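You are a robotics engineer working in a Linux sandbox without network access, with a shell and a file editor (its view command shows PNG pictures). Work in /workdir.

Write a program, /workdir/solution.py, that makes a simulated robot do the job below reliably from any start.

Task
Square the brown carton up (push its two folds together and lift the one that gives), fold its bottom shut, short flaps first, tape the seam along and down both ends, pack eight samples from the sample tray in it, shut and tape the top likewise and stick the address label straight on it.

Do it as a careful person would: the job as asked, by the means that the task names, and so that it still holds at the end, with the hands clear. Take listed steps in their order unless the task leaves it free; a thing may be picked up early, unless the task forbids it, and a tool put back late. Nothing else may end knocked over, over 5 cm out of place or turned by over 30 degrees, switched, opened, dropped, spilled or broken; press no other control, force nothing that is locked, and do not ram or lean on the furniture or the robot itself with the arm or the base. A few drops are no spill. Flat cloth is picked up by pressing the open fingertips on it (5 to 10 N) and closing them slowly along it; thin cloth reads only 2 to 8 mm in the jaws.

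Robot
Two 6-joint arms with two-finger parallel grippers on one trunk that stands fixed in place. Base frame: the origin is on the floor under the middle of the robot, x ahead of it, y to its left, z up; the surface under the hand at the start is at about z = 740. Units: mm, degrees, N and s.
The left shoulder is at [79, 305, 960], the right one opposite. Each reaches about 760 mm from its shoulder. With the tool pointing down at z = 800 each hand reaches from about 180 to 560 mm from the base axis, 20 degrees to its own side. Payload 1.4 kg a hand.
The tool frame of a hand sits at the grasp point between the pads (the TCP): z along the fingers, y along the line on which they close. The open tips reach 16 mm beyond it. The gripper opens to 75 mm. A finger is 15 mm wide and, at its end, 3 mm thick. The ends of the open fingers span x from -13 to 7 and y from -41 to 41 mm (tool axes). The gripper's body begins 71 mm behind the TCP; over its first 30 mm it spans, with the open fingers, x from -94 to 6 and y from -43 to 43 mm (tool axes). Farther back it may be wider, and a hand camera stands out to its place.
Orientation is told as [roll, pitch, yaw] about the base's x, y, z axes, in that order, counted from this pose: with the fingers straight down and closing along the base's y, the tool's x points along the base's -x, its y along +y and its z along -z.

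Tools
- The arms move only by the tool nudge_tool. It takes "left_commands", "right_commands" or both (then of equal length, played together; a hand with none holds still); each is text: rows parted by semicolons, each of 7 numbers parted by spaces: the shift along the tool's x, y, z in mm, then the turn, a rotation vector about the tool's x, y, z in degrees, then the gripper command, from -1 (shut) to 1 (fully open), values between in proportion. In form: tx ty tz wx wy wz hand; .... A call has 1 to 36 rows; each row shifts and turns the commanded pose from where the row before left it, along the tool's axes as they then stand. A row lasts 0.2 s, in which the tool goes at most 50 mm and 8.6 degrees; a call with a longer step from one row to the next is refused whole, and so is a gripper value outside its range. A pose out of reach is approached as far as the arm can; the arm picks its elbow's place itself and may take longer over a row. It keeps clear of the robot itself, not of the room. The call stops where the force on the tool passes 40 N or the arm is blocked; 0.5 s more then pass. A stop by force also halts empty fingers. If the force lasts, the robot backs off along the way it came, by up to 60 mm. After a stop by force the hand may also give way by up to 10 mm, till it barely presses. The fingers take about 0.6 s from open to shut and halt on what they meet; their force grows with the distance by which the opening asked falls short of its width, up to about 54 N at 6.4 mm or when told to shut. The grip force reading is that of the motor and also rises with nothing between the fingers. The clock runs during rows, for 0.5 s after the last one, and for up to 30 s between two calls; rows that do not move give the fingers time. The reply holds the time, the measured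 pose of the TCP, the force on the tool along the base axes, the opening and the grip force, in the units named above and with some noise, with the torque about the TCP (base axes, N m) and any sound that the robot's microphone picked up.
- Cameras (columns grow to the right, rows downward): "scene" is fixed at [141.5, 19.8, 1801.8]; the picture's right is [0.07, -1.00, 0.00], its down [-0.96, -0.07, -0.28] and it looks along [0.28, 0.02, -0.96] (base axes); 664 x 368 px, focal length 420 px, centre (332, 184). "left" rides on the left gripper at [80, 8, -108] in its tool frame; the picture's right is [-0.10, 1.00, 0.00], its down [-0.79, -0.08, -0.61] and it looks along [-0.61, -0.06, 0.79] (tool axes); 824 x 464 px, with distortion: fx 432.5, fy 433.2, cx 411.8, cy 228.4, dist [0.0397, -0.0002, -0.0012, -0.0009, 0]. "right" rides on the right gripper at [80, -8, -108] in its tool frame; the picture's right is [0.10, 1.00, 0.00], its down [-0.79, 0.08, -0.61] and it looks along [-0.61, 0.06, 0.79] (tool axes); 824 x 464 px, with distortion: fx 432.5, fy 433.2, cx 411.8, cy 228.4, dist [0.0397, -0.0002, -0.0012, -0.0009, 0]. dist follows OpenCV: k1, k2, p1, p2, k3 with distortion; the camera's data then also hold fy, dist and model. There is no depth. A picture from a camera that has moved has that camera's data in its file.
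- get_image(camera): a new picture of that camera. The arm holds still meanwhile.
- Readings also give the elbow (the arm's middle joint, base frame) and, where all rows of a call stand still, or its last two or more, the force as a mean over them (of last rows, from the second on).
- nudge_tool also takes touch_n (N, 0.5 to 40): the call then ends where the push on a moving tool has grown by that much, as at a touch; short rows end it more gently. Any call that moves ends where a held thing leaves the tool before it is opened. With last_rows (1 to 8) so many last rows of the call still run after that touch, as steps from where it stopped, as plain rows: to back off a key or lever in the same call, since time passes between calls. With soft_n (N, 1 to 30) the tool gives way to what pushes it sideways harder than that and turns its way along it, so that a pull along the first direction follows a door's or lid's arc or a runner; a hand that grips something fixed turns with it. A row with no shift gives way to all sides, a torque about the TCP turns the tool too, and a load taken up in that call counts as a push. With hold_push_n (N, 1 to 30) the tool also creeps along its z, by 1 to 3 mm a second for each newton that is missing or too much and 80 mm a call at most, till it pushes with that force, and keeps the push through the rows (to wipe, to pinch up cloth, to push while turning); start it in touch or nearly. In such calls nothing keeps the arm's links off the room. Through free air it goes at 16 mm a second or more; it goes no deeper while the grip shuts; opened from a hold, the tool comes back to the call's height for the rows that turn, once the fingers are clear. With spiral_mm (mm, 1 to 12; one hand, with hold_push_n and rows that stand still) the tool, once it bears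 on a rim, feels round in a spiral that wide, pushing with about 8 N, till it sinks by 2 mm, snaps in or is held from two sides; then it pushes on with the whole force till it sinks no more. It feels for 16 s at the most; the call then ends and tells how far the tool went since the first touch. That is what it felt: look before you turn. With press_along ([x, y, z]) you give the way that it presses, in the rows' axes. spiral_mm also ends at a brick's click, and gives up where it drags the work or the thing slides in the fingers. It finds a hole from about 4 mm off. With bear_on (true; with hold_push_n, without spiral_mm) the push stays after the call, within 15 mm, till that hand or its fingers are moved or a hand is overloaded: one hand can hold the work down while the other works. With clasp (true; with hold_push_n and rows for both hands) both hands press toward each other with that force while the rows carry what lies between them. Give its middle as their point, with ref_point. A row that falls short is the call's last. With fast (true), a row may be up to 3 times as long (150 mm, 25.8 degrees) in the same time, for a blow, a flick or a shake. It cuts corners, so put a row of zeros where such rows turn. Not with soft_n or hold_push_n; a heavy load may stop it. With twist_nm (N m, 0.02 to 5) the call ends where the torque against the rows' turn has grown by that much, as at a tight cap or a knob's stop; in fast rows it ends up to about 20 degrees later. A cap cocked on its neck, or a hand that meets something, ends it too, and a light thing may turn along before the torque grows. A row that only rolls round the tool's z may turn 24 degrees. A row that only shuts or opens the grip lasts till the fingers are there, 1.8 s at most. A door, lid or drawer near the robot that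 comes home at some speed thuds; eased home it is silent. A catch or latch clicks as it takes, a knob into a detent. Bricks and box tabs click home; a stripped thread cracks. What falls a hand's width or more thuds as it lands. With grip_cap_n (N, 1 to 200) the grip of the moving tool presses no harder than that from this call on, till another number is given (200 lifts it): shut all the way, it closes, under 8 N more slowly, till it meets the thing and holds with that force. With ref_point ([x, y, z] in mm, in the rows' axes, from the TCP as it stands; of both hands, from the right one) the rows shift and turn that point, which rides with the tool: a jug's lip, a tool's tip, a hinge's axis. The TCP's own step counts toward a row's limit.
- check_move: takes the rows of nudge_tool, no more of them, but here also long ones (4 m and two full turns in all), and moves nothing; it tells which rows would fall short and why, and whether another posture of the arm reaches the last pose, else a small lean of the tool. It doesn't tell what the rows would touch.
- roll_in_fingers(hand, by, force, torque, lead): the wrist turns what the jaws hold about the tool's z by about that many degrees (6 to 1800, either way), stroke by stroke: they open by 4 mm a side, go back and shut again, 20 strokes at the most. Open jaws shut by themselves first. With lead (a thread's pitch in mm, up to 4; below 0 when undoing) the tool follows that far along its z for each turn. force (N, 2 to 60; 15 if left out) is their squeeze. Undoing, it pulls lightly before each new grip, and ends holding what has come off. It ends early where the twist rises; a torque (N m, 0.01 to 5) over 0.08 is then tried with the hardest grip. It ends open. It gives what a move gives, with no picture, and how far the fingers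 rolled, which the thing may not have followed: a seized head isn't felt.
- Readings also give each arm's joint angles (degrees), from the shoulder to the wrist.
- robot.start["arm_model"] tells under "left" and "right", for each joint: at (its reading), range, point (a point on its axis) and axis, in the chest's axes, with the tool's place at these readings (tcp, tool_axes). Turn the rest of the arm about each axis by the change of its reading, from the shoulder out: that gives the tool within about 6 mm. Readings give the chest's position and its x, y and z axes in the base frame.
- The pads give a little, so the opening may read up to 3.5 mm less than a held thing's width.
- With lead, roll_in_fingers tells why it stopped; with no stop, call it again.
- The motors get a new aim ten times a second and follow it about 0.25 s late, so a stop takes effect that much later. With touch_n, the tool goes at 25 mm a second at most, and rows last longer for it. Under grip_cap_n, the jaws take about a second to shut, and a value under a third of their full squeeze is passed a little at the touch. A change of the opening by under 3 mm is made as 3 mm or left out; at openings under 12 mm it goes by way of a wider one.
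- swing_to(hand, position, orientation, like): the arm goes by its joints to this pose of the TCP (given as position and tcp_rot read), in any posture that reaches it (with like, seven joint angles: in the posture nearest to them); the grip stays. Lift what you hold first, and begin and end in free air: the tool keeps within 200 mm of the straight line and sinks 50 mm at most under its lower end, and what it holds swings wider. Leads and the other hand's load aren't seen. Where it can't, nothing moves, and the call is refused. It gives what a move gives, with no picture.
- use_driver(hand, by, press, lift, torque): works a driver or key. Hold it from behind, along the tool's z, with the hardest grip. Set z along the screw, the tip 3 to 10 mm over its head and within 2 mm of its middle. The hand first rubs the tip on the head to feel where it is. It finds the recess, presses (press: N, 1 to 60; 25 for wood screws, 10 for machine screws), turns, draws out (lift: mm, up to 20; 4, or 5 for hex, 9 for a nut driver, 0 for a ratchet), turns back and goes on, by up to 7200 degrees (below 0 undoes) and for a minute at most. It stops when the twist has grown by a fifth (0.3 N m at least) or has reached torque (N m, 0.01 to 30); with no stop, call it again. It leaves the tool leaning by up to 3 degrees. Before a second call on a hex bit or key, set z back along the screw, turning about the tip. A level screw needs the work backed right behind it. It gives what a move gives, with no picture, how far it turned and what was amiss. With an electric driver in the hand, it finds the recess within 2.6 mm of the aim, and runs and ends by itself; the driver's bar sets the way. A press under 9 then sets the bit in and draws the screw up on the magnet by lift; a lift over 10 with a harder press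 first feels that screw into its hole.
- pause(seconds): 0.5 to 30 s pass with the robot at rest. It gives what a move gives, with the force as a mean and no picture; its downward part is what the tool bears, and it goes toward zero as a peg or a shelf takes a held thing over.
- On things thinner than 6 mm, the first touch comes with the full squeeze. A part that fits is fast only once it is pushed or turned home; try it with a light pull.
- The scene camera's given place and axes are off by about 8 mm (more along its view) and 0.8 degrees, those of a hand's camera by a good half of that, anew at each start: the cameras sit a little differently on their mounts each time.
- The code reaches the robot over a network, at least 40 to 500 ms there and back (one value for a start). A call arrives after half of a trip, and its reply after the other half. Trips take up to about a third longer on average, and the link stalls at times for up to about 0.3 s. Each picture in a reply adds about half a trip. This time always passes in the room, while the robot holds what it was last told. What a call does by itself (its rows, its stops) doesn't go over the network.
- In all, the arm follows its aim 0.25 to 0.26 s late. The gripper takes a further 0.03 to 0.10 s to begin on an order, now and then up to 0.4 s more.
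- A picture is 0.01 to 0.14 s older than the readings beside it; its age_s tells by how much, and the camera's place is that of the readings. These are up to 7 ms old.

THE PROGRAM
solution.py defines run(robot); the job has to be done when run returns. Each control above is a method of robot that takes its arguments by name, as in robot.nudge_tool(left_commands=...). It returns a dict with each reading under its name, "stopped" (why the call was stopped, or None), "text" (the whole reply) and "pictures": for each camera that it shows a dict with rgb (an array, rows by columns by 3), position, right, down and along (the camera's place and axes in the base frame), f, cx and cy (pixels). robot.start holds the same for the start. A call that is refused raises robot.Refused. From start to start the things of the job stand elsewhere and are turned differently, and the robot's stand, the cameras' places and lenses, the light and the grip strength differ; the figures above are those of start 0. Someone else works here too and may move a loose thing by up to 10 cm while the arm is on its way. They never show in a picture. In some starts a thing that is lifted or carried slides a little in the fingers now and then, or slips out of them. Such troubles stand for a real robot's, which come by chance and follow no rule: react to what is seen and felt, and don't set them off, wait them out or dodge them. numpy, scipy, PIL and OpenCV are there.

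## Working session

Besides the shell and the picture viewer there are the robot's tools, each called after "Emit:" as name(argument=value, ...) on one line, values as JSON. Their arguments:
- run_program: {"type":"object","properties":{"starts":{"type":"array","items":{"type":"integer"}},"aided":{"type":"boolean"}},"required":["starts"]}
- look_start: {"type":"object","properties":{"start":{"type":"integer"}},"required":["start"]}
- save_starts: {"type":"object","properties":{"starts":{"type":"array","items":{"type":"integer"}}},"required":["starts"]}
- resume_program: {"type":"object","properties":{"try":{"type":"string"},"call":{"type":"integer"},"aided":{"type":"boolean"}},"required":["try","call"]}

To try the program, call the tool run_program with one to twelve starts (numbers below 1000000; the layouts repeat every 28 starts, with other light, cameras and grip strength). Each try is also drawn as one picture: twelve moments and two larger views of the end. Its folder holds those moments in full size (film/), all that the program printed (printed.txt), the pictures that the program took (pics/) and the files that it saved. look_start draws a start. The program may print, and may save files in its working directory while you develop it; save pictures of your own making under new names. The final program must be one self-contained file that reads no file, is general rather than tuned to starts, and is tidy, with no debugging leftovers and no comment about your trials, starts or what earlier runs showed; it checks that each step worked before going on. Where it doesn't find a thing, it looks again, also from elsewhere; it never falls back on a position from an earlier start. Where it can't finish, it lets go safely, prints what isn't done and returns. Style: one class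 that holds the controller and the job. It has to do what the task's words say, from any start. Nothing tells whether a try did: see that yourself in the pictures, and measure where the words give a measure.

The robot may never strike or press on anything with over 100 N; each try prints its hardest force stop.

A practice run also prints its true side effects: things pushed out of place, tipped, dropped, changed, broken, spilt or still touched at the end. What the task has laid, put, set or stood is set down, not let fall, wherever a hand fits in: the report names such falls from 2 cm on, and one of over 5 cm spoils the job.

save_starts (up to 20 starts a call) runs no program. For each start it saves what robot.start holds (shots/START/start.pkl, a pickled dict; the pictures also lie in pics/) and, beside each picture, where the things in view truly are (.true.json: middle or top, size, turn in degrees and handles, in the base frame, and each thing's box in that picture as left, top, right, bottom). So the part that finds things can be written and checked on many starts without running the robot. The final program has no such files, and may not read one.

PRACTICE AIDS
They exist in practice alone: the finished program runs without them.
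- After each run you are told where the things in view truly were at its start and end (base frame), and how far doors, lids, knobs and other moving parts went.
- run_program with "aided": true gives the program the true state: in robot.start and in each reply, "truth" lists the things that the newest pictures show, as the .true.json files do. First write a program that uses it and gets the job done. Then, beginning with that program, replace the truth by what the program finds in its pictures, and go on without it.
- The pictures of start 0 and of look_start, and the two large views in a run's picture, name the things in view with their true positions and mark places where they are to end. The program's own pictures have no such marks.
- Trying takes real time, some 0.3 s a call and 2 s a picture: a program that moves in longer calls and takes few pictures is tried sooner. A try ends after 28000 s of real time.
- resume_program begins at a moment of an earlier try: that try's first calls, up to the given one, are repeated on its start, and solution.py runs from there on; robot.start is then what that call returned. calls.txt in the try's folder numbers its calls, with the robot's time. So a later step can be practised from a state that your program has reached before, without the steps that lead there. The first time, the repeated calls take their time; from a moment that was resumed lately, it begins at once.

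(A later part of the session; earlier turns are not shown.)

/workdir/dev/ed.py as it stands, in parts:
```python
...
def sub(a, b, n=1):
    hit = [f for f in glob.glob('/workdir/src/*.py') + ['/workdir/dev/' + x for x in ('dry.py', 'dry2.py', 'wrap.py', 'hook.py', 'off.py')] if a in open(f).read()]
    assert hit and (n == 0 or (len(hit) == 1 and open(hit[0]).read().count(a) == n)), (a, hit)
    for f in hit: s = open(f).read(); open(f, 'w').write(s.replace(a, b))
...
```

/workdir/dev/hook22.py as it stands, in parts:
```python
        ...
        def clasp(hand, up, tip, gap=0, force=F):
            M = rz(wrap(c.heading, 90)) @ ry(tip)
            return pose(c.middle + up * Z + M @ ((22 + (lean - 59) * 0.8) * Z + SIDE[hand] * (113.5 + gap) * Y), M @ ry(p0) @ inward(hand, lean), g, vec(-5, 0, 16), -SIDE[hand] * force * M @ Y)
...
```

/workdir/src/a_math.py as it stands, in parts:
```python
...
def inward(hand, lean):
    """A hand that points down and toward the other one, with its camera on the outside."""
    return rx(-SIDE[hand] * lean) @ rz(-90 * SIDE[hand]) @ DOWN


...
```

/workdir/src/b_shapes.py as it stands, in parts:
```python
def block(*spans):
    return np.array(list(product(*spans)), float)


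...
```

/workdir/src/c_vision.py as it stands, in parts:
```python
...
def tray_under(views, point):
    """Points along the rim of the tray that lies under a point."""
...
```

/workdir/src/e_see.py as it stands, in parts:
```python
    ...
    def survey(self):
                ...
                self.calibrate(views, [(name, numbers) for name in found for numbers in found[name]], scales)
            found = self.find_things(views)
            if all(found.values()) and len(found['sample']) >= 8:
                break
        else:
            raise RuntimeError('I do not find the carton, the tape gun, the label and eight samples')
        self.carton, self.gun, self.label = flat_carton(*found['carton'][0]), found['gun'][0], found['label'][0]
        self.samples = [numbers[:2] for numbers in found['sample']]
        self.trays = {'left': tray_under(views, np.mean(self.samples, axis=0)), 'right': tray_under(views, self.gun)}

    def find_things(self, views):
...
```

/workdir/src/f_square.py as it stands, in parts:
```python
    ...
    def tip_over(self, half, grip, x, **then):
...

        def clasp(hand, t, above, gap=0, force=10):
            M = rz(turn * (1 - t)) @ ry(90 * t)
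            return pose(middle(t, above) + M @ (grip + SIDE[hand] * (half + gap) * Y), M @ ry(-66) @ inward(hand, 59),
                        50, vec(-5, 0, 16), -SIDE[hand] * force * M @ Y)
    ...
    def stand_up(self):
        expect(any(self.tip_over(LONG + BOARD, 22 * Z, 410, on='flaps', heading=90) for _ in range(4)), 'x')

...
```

```bash
cd /workdir && cat src/c_vision.py && cat dev/hook.py dev/wrap.py dev/mk.py dev/ed.py
```

```text
# Usual size of an arm's errors: joint zeros, shift and tilt of its base, shift and turn of its camera, zoom (%).
ERROR_SIZES = vec(1.2, 0.8, 0.8, 2.5, 2.5, 2.5, 10, 10, 5, 0.6, 0.6, 4, 4, 10, 0.4, 0.4, 0.4, 0.3)


def project(view, points):
    seen = (points - view.centre) @ view.axes @ view.lens.T
    return seen[..., :2] / np.maximum(seen[..., 2:], 5)


def sight(view, pixels):
    return unit(np.insert(np.asarray(pixels, float), 2, 1, axis=-1) @ np.linalg.inv(view.lens).T @ view.axes.T)


def matches(views):
    """Spots that two views share, as rows of: the two views' numbers, the pixel in one, the pixel in the other."""
    sift, found, rows = cv2.SIFT_create(600, contrastThreshold=0.015), {}, []
    for number, view in enumerate(views):
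        spots, looks = sift.detectAndCompute(cv2.cvtColor(view.rgb, cv2.COLOR_RGB2GRAY), np.uint8(view.free))
        if len(spots) > 1:
            found[number] = np.array([point.pt for point in spots]) - 0.25, np.sqrt(looks / looks.sum(1, keepdims=True))
    for a, b in combinations(found, 2):
        unlike = 1 - found[a][1] @ found[b][1].T
        best, two = unlike.argmin(1), np.partition(unlike, 1, axis=1)
        sure = (unlike.argmin(0)[best] == np.arange(len(best))) & (two[:, 0] < 0.6 * two[:, 1])
        rows += [(a, b, *found[a][0][i], *found[b][0][best[i]]) for i in np.flatnonzero(sure)]
    return np.array(rows)


def misses(views, rows):
    """By how many pixels the two lines of sight of each match pass each other."""
    a, b = rows[:, :2].T.astype(int)
    centres = np.array([view.centre for view in views])
    casts = np.array([view.axes @ np.linalg.inv(view.lens) for view in views])
    one, other = (unit(np.einsum('nij,nj->ni', casts[k], np.insert(pixels, 2, 1, axis=1)))
                  for k, pixels in ((a, rows[:, 2:4]), (b, rows[:, 4:])))
    first, second = np.cross(centres[a] - centres[b], one), np.cross(centres[a] - centres[b], other)
    return views[0].lens[0, 0] * (first * other).sum(1) / np.hypot(norm(first), norm(second))


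def camera_axes(shot):
    return np.column_stack([shot['right'], shot['down'], shot['along']])


def cover(view, bodies, shrink=1):
    """The pixels that convex bodies cover, in a picture `shrink` times smaller."""
    mask = np.zeros(view.rgb[::shrink, ::shrink].shape[:2], np.uint8)
    for body in bodies:
        corners = np.clip(project(view, body), -5000, 5000) * 8 / shrink
        cv2.fillConvexPoly(mask, cv2.convexHull(np.int32(corners.round())), 1, shift=3)
    return mask


def shade(view, colour):
    """A picture that is above zero where the view has this colour."""
    if colour not in view.shades:
        r, g, b = cv2.split(cv2.GaussianBlur(np.float32(view.rgb * view.balance), (0, 0), 0.8))
        red = np.minimum(0.75 * r - 2 * g + b, r - 1.3 * b) - 3
        view.shades[colour] = {'red': red, 'card': np.minimum(r - 1.55 * b - 3, -red), 'white': g - 150,
                               'tape': np.minimum(r - 2.5 * b - 3, -red), 'tray': np.minimum(1.1 * b - r, 140 - g)}[colour]
    return view.shades[colour]


def pick(picture, pixels):
    """A picture's values at an array of pixels, zero outside it."""
    pixels = np.float32(pixels)
    return cv2.remap(np.float32(picture), pixels.reshape(len(pixels), -1, 2), None,
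                     cv2.INTER_LINEAR).reshape(pixels.shape[:-1])


def share(views, colour, points):
    """For each point, the share of the views of it that show this colour there."""
    seen, hits = 1e-6, 0
    for view in views:
        pixels = project(view, points)
        weight = pick(view.free, pixels) * unit(points - view.centre)[..., 2] ** 2
        seen, hits = seen + weight, hits + weight * (pick(shade(view, colour), pixels) > 0)
    return hits / seen


CELL = 4
PLAN = np.stack(np.meshgrid(np.arange(100, 780, CELL), np.arange(-720, 720, CELL), 0.0, indexing='ij'), -1)[:, :, 0]


def search(views, colour, shape, headings, count):
    """The places and headings at which a shape best matches a plan of its colour."""
    plan = np.float32(share(views, colour, PLAN + Z * np.mean([body[:, 2].max() for body in shape(0, 0, 0)])))
    scores = []
    for heading in headings:
        inside = np.zeros((131, 131), np.uint8)
        for body in shape(0, 0, heading):
            cv2.fillConvexPoly(inside, cv2.convexHull(np.int32(np.round(body[:, 1::-1] / CELL + 65))), 1)
        around = cv2.dilate(inside, np.ones((9, 9), np.uint8)) - inside
        scores.append(cv2.filter2D(plan, -1, inside / inside.sum() - around / around.sum(),
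                                   borderType=cv2.BORDER_CONSTANT))
    scores = np.array(scores)
    for _ in range(count):
        k, i, j = np.unravel_index(scores.argmax(), scores.shape)
        if scores[k, i, j] > 0.2:
            yield np.r_[PLAN[i, j, :2], headings[k]]
        scores[:, norm(PLAN - PLAN[i, j]) < 40] = -1


def outline(view, bodies, colour, reach):
    """Points along the outline of some bodies, each with the nearest end of their colour across it."""
    corners = np.vstack(bodies)
    pixels, edges, first = project(view, corners), [], 0
    if np.min((corners - view.centre) @ view.axes[:, 2]) < 20:
        return None
    for body in bodies:
        hull = first + cv2.convexHull(np.float32(pixels[first:first + len(body)]), returnPoints=False)[:, 0]
        for a, b in zip(hull, np.roll(hull, 1)):
            count = min(int(norm(pixels[a] - pixels[b]) / 10) + 1, 30)
            edges += [(a, b, (k + 0.5) / count) for k in range(count)]
        first += len(body)
    a, b, t = map(np.array, zip(*edges))
    spots = project(view, corners[a] + t[:, None] * (corners[b] - corners[a]))
    out = unit(pixels[b] - pixels[a]) @ [[0, 1], [-1, 0]]
    shown = (pick(view.free, spots) == 1) & (pick(cover(view, bodies), spots + 3 * out) == 0)
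    steps = np.arange(-reach, reach + 1)
    lines = spots[:, None] + steps[:, None] * out[:, None]
    values = pick(shade(view, colour), lines)
    ends = (values[:, :-1] > 0) & (values[:, 1:] <= 0) & (pick(view.free, lines)[:, 1:] == 1)
    kept = np.flatnonzero(shown & ends.any(1))
    k = np.where(ends, abs(steps[:-1] + 0.5), np.inf).argmin(1)[kept]
    found = lines[kept, k] + (values[kept, k] / (values[kept, k] - values[kept, k + 1]))[:, None] * out[kept]
    return Record(view=view, a=a[kept], b=b[kept], t=t[kept, None], out=out[kept], found=found, shown=shown.sum())


def outlines(views, bodies, colour, reach):
    return [rim for rim in (outline(view, bodies, colour, reach) for view in views) if rim and rim.shown]


def gaps(rims, bodies):
    """By how many pixels the bodies' outlines lie beyond the ones found."""
    corners = np.vstack(bodies)
    return np.concatenate([[]] + [
        ((project(rim.view, corners[rim.a] + rim.t * (corners[rim.b] - corners[rim.a])) - rim.found) * rim.out).sum(1)
        for rim in rims])


def improve(fault, x, scale):
    """One step of a robust fit; x counts in usual sizes from a first guess."""
    miss = fault(x)
    slopes = np.array([fault(x + 0.01 * change) - miss for change in np.eye(len(x))]) / 0.01
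    weighted = slopes * 0.2 / (scale + miss ** 2 / scale) ** 2
    return x - np.linalg.solve(weighted @ slopes.T + np.eye(len(x)), weighted @ miss + x)


def fit(views, colour, shape, guess, spread, reach=30):
    """The numbers at which a shape best fits its colour's outline, and the share of the outline that agrees."""
    x = np.zeros(len(guess))
    for width in np.geomspace(reach, 4, 7).astype(int):
        rims = outlines(views, shape(*guess + x * spread), colour, width)
        x = improve(lambda y: gaps(rims, shape(*guess + y * spread)), x, width / 2)
    agreed = np.sum(abs(gaps(rims, shape(*guess + x * spread))) < 3)
    return guess + x * spread, agreed / max(sum(rim.shown for rim in rims), 15)


def fit_carton(views, carton, offset):
    def posed(x, y, heading, corner, *upper):
        return altered(carton, middle=vec(x, y, 0), heading=heading, corner=corner, upper=vec(*upper))
    guess = np.r_[(carton.middle + offset)[:2], carton.heading, carton.corner, carton.upper]
    spread = vec(40, 40, 15, 10 * (carton.corner > 2), *[12 * (carton.on == 'flaps')] * 4)
    numbers, agreed = fit(views, 'card', lambda *numbers: carton_shape(posed(*numbers)), guess, spread, 40)
    return altered(posed(*numbers), middle=np.mean(carton_shape(posed(*numbers))[::3], axis=(0, 1))), agreed


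THINGS = {'carton': ('card', flat_shape, range(-150, -29, 5)), 'gun': ('red', gun_shape, range(-60, 61, 6)),
          'label': ('white', label_shape, range(-30, 31, 10)), 'sample': ('red', cap_shape, [0])}


def spot(views, name, tries=4):
    """Where things of one kind lie, as x, y and heading, the best fit first."""
    colour, shape, headings = THINGS[name]
    fits = [fit(views, colour, shape, guess, vec(10, 10, 5), 16)
            for guess in search(views, colour, shape, headings, tries)]
    found = []
    for numbers, agreed in sorted(fits, key=lambda result: -result[1]):
        if agreed > 0.4 and all(norm(numbers[:2] - other[:2]) > 35 for other in found):
            found.append(numbers)
    return found


def tray_under(views, point):
    """Points along the rim of the tray that lies under a point."""
    plan = share(views, 'tray', PLAN + (TABLE + 8) * Z) + share(views, 'red', PLAN + SAMPLE_TOP * Z)
    patches = cv2.findContours(cv2.morphologyEx(np.uint8(plan > 0.5), cv2.MORPH_OPEN, np.ones((3, 3))),
                               cv2.RETR_EXTERNAL, cv2.CHAIN_APPROX_SIMPLE)[0]
    patch = max(map(cv2.convexHull, patches),
                key=lambda hull: cv2.pointPolygonTest(hull, (point[1::-1] - PLAN[0, 0, 1::-1]) / CELL, True))
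    corners = cv2.boxPoints(cv2.minAreaRect(patch))[:, ::-1] * CELL + PLAN[0, 0, :2]
    return np.linspace(corners, np.roll(corners, 1, 0), 40).reshape(-1, 2)
def after(job, name, fn):
    old = getattr(Packer, name)
    def g(self, *a, **k):
        r = old(self, *a, **k)
        try: fn(self, r, *a)
        except Exception as e: say('hook', name, repr(e))
        return r
    setattr(Packer, name, g)
def flaps(): return ' '.join('%s%s:%.0f' % (t['name'].split()[2][0], t['name'].split()[3][0], t['now']) for t in SPY.truth if t['name'].endswith(('flap', 'left wall')))
globals()['flaps'] = flaps
oldfit = fit
def fit2(*a, oldfit=oldfit, **k):
    r = oldfit(*a, **k); SPY.fits = getattr(SPY, '__dict__').get('fits', []) + [r[1]]; return r
globals()['fit'] = fit2
def fc(j, r, *a):
    c = j.carton; t = SPY.T('brown carton')
    say('#%d carton' % SPY.n, I(c.middle), 'hd %.1f cor %.1f' % (c.heading, c.corner), I(c.upper), 'ok %.2f/%d' % (max(SPY.fits), len(SPY.fits)), '| T', t and (I(t['centre']), t['yaw']), flaps()); SPY.fits = []
after(job, 'find_carton', fc)
def sv(j, r): say('gun', F1(j.gun), 'label', F1(j.label), 'corr', I(j.corridor(450))); SPY.fits = []
after(job, 'survey', sv)


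# ---------------- development harness (not in the final file)
import pickle, base64, zlib, traceback, time, sys
np.set_printoptions(precision=1, suppress=True, linewidth=190)
def I(v): return ','.join('%d' % round(x) for x in np.ravel(v))
def F1(v): return ','.join('%.1f' % x for x in np.ravel(v))
LOG = open('log.txt', 'w')
def say(*a): print(*a, file=LOG); LOG.flush()
class Spy:
    def __init__(s, robot, n): s.r, s.n, s.start, s.Refused, s.truth, s.data = robot, n, robot.start, robot.Refused, robot.start.get('truth', []), []
    def __getattr__(s, k):
        def f(**kw):
            r = getattr(s.r, k)(**kw); s.n += 1; s.truth = r.get('truth', s.truth)
            fr = [x for x in traceback.extract_stack()[:-1] if x.name not in ('play', 'move', 'travel', 'run', '<module>', 'wait', 'look', '<listcomp>', 'g', '<lambda>', 'jaws')][-1]
            j = s.job; d = dict(n=s.n, call=k, at='%s:%d' % (fr.name, fr.lineno), r={a: b for a, b in r.items() if a != 'pictures'}, cam=kw.get('camera'), hands=[h for h in HANDS if h + '_commands' in kw or kw.get('hand') == h], sent=dict(j.sent), goal={h: vars(g) for h, g in j.goal.items()})
            if k != 'get_image':
                j.reply = r; d['where'] = {h: j.where(h, j.goal[h].at) for h in HANDS}
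            s.data.append(d)
            return r
        return f
    def T(s, name): return ([t for t in s.truth if t['name'].endswith(name)] + [None])[0]
def run(robot):
    state = pickle.loads(zlib.decompress(base64.b64decode(STATE))) if STATE else None
    spy = Spy(robot, state[0] if state else 0)
    if state:
        job = Packer.__new__(Packer); vars(job).update(state[1]); job.robot = spy
    else: job = Packer(spy)
    spy.job = job; states = {}; globals()['SPY'] = spy
    exec(HOOK, globals(), dict(job=job))
    try:
        for k, (name, step) in list(enumerate(job.steps()))[FIRST:LAST + 1]:
            say('== %d %s #%d t%.0f' % (k, name, spy.n, job.reply['time'])); step()
            keep = {a: b for a, b in vars(job).items() if a not in ('robot', 'views', 'scene')}; keep['reply'] = {a: b for a, b in job.reply.items() if a not in ('pictures', 'truth')}
            states[k] = pickle.dumps((spy.n, keep)); pickle.dump(states, open('states.pkl', 'wb'))
        say('== done #%d t%.0f' % (spy.n, job.reply['time'])); print('done')
    except Exception as e:
        msg = 'FAIL #%d %r %s' % (spy.n, e, [(f.name, f.lineno) for f in traceback.extract_tb(e.__traceback__)][1:6]); say(msg); print(msg)
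        for cam in ('scene',) + HANDS: spy.get_image(camera=cam)
    pickle.dump(spy.data, open('data.pkl', 'wb'))
# mk.py final | mk.py FIRST LAST [run-folder-glob]   (resume: state after stage FIRST-1 of that run)
import sys, glob, pickle, base64, zlib, os
os.chdir('/workdir'); src = ''.join(open(f).read() for f in sorted(glob.glob('src/*.py')))
if sys.argv[1] != 'final':
    a, b = int(sys.argv[1]), int(sys.argv[2]); st = None
    if a:
        d = glob.glob('runs/' + sys.argv[3])[0]; raw = pickle.load(open(d + '/states.pkl', 'rb'))[a - 1]; st = base64.b64encode(zlib.compress(raw)); print('resume', d, 'call', pickle.loads(raw)[0])
    src += open('dev/wrap.py').read() + 'FIRST, LAST, STATE = %d, %d, %r\nHOOK = %r\n' % (a, b, st, open('dev/hook.py').read())
open('solution.py', 'w').write(src); compile(src, 'solution.py', 'exec')
import glob
def sub(a, b, n=1):
    hit = [f for f in glob.glob('/workdir/src/*.py') + ['/workdir/dev/' + x for x in ('dry.py', 'dry2.py', 'wrap.py', 'hook.py', 'off.py')] if a in open(f).read()]
    assert hit and (n == 0 or (len(hit) == 1 and open(hit[0]).read().count(a) == n)), (a, hit)
    for f in hit: s = open(f).read(); open(f, 'w').write(s.replace(a, b))
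def redef(name, text):
    import re
    for f in glob.glob('/workdir/src/*.py'):
        s = open(f).read(); m = re.search(r'^( *)def %s\(.*\n(?:(?:\1 +.*)?\n)*' % name, s, re.M)
        if m:
            old = m.group(0); open(f, 'w').write(s.replace(old, (text.strip('\n') + old[len(old.rstrip('\n')):]) if text else '')); return
    raise KeyError(name)
```

```bash
cd /workdir && cat dev/dry.py && ls dev runs 2>/dev/null | head -150
```

```text
# dry.py FIRST LAST starts... : kinematic dry run with believed states; reports reach shortfalls and hand collisions
exec(open('/workdir/dev/off.py').read()); import traceback
class Fake:
    Refused = KeyError
    def __init__(s, st):
        s.start = pickle.load(open('shots/%d/start.pkl' % st, 'rb')); s.P = {h: chain(h, HOME)[:2] for h in HANDS}; s.g = dict.fromkeys(HANDS, 75); s.t = 0
    def rep(s):
        r = dict(stopped=None, text='heard: rip snap', time=s.t)
        for h, (p, R) in s.P.items():
            M = R @ DOWN; r.update({h + '_position': p, h + '_tcp_rot': [bearing((M[2, 2], M[2, 1])), -np.degrees(np.arcsin(M[2, 0])), bearing(M[:, 0])], h + '_force': [0, 0, 0], h + '_grip_width': max(s.g[h], WIDTH.get(next((f.name for f in traceback.extract_stack()[::-1] if f.name in WIDTH), 0), 0))})
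        return r
    def nudge_tool(s, **kw):
        for h in s.P:
            rows = [np.array(r.split(), float) for r in kw.get(h + '_commands', '').split(';') if r]
            for v in rows:
                assert norm(v[:3]) <= 50 and norm(v[3:6]) <= 8.6, v
                p, R = s.P[h]; s.P[h] = (p + R @ v[:3], R @ rotation(v[3:6])); s.g[h] = (v[6] + 1) * 37.5; n = len(rows)
        s.t += n * .2 + .8; return s.rep()
    def pause(s, seconds): s.t += seconds; return s.rep()
    def swing_to(s, hand, position, orientation, like): s.P[hand] = chain(hand, np.delete(like, 2))[:2]; return s.rep()
WIDTH = {'pinch': 3, 'lead': 3, 'take_gun': 20, 'roll': 20, 'pick': 43, 'stow': 43}
def dense(b): b = np.array(b); return np.vstack([b] + [b[i] + t * (b[j] - b[i]) for i, j in combinations(range(len(b)), 2) for t in (.33, .67)])
def site(): return '/'.join('%s:%d' % (f.name, f.lineno) for f in [f for f in traceback.extract_stack() if f.filename == '<string>' and f.name not in ('move', 'both', 'jaws', '<lambda>', 'play')][-2:])
class Dry(Packer):
    def survey(s):
        [s.anchor(h, HOME) for h in HANDS]; l = LAY[s.st]; c = l['brown carton']; s.carton = flat_carton(*(vec(*c['centre']) + rz(c['yaw']) @ vec(75, 0, 0))[:2], c['yaw']); s.label = vec(*l['address label']['centre'][:2], 0); s.gun = s.label + [-9, 146, 0]
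        J = np.array([x['centre'] if isinstance(x, dict) else x for x in l['samples']], float)[:, :2]; s.samples = list(J); (cx, cy), (w, h), a = cv2.minAreaRect(np.float32(J))
        rim = lambda r: np.linspace(cv2.boxPoints(r), np.roll(cv2.boxPoints(r), 1, 0), 40).reshape(-1, 2)
        s.trays = {'left': rim(((cx, cy), (330, 190) if w > h else (190, 330), a)), 'right': rim(((s.label[0] - 5, s.label[1] + 73), (340, 290), 0))}
    def find_carton(s, *o, **e):
        s.carton = c = altered(s.carton, **e)
        if c.corner == 2 and s.goal['left'].grip == 30: c.middle = sum(s.where(h)[0] for h in HANDS) / 2; c.heading = -90
        c.upper = vec(*c.upper); c.middle = np.mean(carton_shape(c)[::3], axis=(0, 1)); s.travel(**{h: s.vantage(h, np.vstack(carton_shape(c)).mean(0) + 30 * SIDE[h] * Y, 380, 42, 10) for h in HANDS}); return []
    def command(s, h, g):
        q = s.joints(h, g); p, R = place(h, q, s.errors[h]); rec = lambda k, v: s.bad.__setitem__((site(), h[0], k), max(v, s.bad.get((site(), h[0], k), -99))) if s.on else 0
        e, a = norm(p - g.p + (R - g.R) @ g.at), norm(turn_of(R @ g.R.T))
        if e > 3: rec('short', e)
        if a > 4: rec('turn J%d' % (np.minimum(q - LOW, HIGH - q).argmin() + 1), a)
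        P = p + np.vstack([dense(b) for b in hand_bodies(s.grip[h])]) @ R.T; s.pts[h] = P
        def over(name, xy, top):
            d = np.minimum(-xy, top - P[:, 2]).max()
            if d > -4 and not any(k in site() for k in SKIP.get(name, ())): rec(name, d)
        for j in s.samples: over('jar', norm(P[:, :2] - j) - 23, 791)
        over('roll', norm(P[:, :2] - s.gun[:2] - [36, 9]) - 55, 803); over('feeder', abs(P[:, :2] - s.label[:2] - [26, 0]).max(1) - 60, 820); over('table', -99, 726)
        over('wall', s.label[1] + 1080 - 45 - P[:, 1], 2000); over('leaflet', s.label[0] + 270 + 0.3 * (P[:, 2] - 740) - P[:, 0], 1010)
        if 'travel' in site() and s.carton.corner > 2:
            A = rz(s.carton.heading); C = np.vstack(carton_shape(s.carton)) @ A; over('carton', np.maximum(C.min(0) - P @ A, P @ A - C.max(0))[:, :2].max(1), C[:, 2].max())
        if len(s.pts) == 2:
            from scipy.spatial import cKDTree
            d = cKDTree(s.pts['left']).query(s.pts['right'])[0].min()
            if d < 25: rec('hands', -d)
        return Packer.command(s, h, g)
SKIP = {'jar': ('pick',), 'feeder': ('label',), 'roll': ('gun',)}
exec(open('dev/dry2.py').read())
ALL = {}
for st in map(int, sys.argv[3:]):
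    job = Dry(Fake(st)); job.st, job.bad, job.pts = st, {}, {}
    for k, (name, step) in enumerate(job.steps()[:int(sys.argv[2]) + 1]): job.on = k >= int(sys.argv[1]); step()
    for k, v in job.bad.items(): ALL.setdefault(k, []).append('%d:%.0f' % (st, v))
print('t', job.robot.t)
for k, v in ALL.items(): print(*k, ' '.join(v))
dev:
b.sh
base.py
cal1.py
cal2.py
cal3.py
calls.py
ctl.py
dry.py
dry2.py
e1.py
e10.py
e11.py
e12.py
e13.py
e14.py
e15.py
e16.py
e17.py
e18.py
e19.py
e2.py
e20.py
e21.py
e22.py
e3.py
e4.py
e5.py
e6.py
e7.py
e8.py
e9.py
ed.py
g.py
gd.py
h.py
hook.py
hook0.py
hook22.py
lay.py
layouts.pkl
mk.py
mont.py
mounts.pkl
off.py
show.sh
v.py
wrap.py

runs:
003_start2
004_start0
005_start0
006_start0
007_start6
008_start6
009_start6
010_start6
011_start2
011_start22
011_start25
012_start25
013_start25
014_start25
015_start25
016_start25
017_start25
018_start25
019_start25
020_start25
021_start25
022_start25
023_start25
024_start25
025_start25
026_start25
027_start25
028_start25
029_start25
030_start25
031_start25
032_start25
033_start25
034_start25
035_start25
036_start25
037_start25
038_start25
039_start25
040_start25
041_start25
042_start25
043_start25
044_start25
045_start25
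046_start25
047_start25
048_start25
049_start25
050_start25
051_start25
052_start25
053_start25
054_start2
054_start22
054_start25
055_start16
055_start22
055_start3
055_start4
055_start7
055_start8
056_start16
056_start22
056_start7
057_start22
058_start22
059_start22
060_start22
061_start22
062_start22
063_start22
064_start2
064_start25
064_start7
065_start22
066_start22
067_start22
068_start25
069_start25
070_start22
x024
```

```bash
cd /workdir
python - <<'E'
exec(open('dev/ed.py').read())
sub("def clasp(hand, t, above, gap=0, force=10):", "def clasp(hand, t, above, gap=0, force=7.5):")
sub("inward(hand, 59)", "inward(hand, 47)")
sub("22 * Z, 410", "14 * Z, 410")
sub("""        self.trays = {'left': tray_under(views, np.mean(self.samples, axis=0)), 'right': tray_under(views, self.gun)}
""", """        around_gun = self.gun[:2] + block(range(-150, 151, 10), (-72, 72))
        self.trays = {'left': tray_under(views, np.mean(self.samples, axis=0)),
                      'right': np.vstack([tray_under(views, self.gun), around_gun])}
""")
E
cat dev/dry2.py dev/calls.py; python dev/dry.py 2 6 22 25 7; python dev/mk.py 2 6 056_start22
```

```text
# calls.py glob [from to] [filter]: one line per call
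exec(open('/workdir/dev/off.py').read()); a, b = map(int, sys.argv[2:4]) if len(sys.argv) > 3 else (0, 9999)
for d in sorted(glob.glob('runs/' + sys.argv[1])):
    print(d)
    for c in data(d):
        if a <= c['n'] <= b and 'where' in c and (len(sys.argv) < 5 or any(k in c['at'] for k in sys.argv[4:])):
            r = c['r']; o = []
            for h in c['hands']:
                g = c['goal'][h]; p, R = c['where'][h]; o.append('%s %s e%s F%s w%.0f' % (h[0].upper(), I(p), I(p - g['p'] - g['R'] @ g['at']), I(r[h + '_force']), r[h + '_grip_width']))
            print(c['n'], c['at'], *o, ' '.join('%s%s:%.0f' % (t['name'].split()[2][0], t['name'].split()[3][0], t['now']) for t in r.get('truth', []) if t['name'].endswith(('flap', 'left wall')) and abs(t['now']) > 0.5), *[l[6:] for l in r['text'].split('\n') if l.startswith('heard')], (r['stopped'] or '')[:80], *[str(r[k])[:100] for k in r if 'out of reach' in k])
t 391.6000000000001
tip_over:837/travel:603 l carton 22:32 25:31 7:28
fold_short_flaps:867/travel:603 l carton 22:10 25:10 7:10
fold_short_flaps:867/travel:603 r carton 22:10 25:10 7:10
tip_over:837/travel:603 r carton 7:14
resume runs/056_start22 call 87
```

Emit:
resume_program(try="056_start22", call=87, aided=true)

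```text
start 22: the program ran to its end; ended at 383 s after 61 calls; force stops 0; side effects: none; picture: runs/071_start22/film.png
truly, at the start (base frame, mm): brown carton middle [409.0, 0.0, 742.0], turned -80.0 degrees; sample middle [466.0, 299.0, 768.0], turned -114.0 degrees; brown carton inside top [360.0, -8.0, 818.0], turned -80.0 degrees; sample middle [294.0, 258.0, 768.0], turned -110.0 degrees; sample middle [391.0, 319.0, 768.0], turned -103.0 degrees; sample middle [315.0, 339.0, 768.0], turned -117.0 degrees; sample middle [369.0, 238.0, 768.0], turned -96.0 degrees; sample middle [520.0, 198.0, 768.0], turned -93.0 degrees; sample middle [444.0, 218.0, 768.0], turned -107.0 degrees; sample middle [541.0, 279.0, 768.0], turned -100.0 degrees; address label middle [385.0, -514.0, 820.0], turned -90.0 degrees; brown carton front bottom flap middle [316.0, -16.0, 742.0], turned to 0.0 degrees (shut 90.0, open 0.0); brown carton left bottom flap middle [314.0, 19.0, 748.0], turned to 0.0 degrees (shut 90.0, open 0.0); sample tray middle [417.0, 268.0, 746.0], turned -105.0 degrees; brown carton back bottom flap middle [342.0, -164.0, 751.0], turned to 0.0 degrees (shut 90.0, open 0.0); brown carton left wall middle [403.0, 35.0, 748.0], turned to 2.0 degrees (shut 90.0, open 0.0)
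truly, at the end (base frame, mm): brown carton middle [426.0, 36.0, 871.0], turned -164.0 degrees; sample middle [466.0, 299.0, 768.0], turned -114.0 degrees; sample middle [294.0, 258.0, 768.0], turned -110.0 degrees; sample middle [391.0, 319.0, 768.0], turned -103.0 degrees; sample middle [369.0, 238.0, 768.0], turned -96.0 degrees; sample middle [520.0, 198.0, 768.0], turned -93.0 degrees; sample middle [444.0, 218.0, 768.0], turned -107.0 degrees; sample middle [541.0, 279.0, 768.0], turned -100.0 degrees; address label middle [385.0, -514.0, 820.0], turned -90.0 degrees; red tape gun middle [376.0, -368.0, 774.0], turned 0.0 degrees; tape gun tray middle [380.0, -441.0, 746.0], turned -90.0 degrees; label feeder middle [411.0, -514.0, 782.0], turned -90.0 degrees; sample tray middle [417.0, 268.0, 746.0], turned -105.0 degrees; brown carton front bottom flap middle [433.0, 11.0, 956.0], turned to 41.5 degrees (shut 90.0, open 0.0); brown carton right top flap middle [339.0, -69.0, 782.0], turned to 0.0 degrees (shut 90.0, open 0.0); brown carton back top flap middle [467.0, -112.0, 778.0], turned to 0.5 degrees (shut 90.0, open 0.0)
truly, parts that move: brown carton front bottom flap turns from 90 (shut) to 0 (open) degrees: 0 at the start, -4 to 75.2 on the way, 41.5 at the end; brown carton left bottom flap turns from 90 (shut) to 0 (open) degrees: 0 at the start, 0 to 139.5 on the way, 86.4 at the end; brown carton back bottom flap turns from 90 (shut) to 0 (open) degrees: 0 at the start, -0.8 to 73.5 on the way, 40.7 at the end; brown carton left wall turns from 90 (shut) to 0 (open) degrees: 2 at the start, 2 to 90 on the way, 87.4 at the end; brown carton right bottom flap turns from 90 (shut) to 0 (open) degrees: -0 at the start, -0 to 142.4 on the way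, 86.3 at the end; brown carton back wall turns from 90 (shut) to 0 (open) degrees: 91 at the start, 90.3 to 92.6 on the way, 90.3 at the end; brown carton right wall turns from 90 (shut) to 0 (open) degrees: 89 at the start, 86.9 to 89.9 on the way, 89.7 at the end; brown carton right top flap turns from 90 (shut) to 0 (open) degrees: -0 at the start, -0 to -0 on the way, 0 at the end
FAIL #145 RuntimeError('right hand out of reach, approached as far as the arm can') [('tape', 979), ('take_gun', 937), ('move', 568), ('play', 556)]
```

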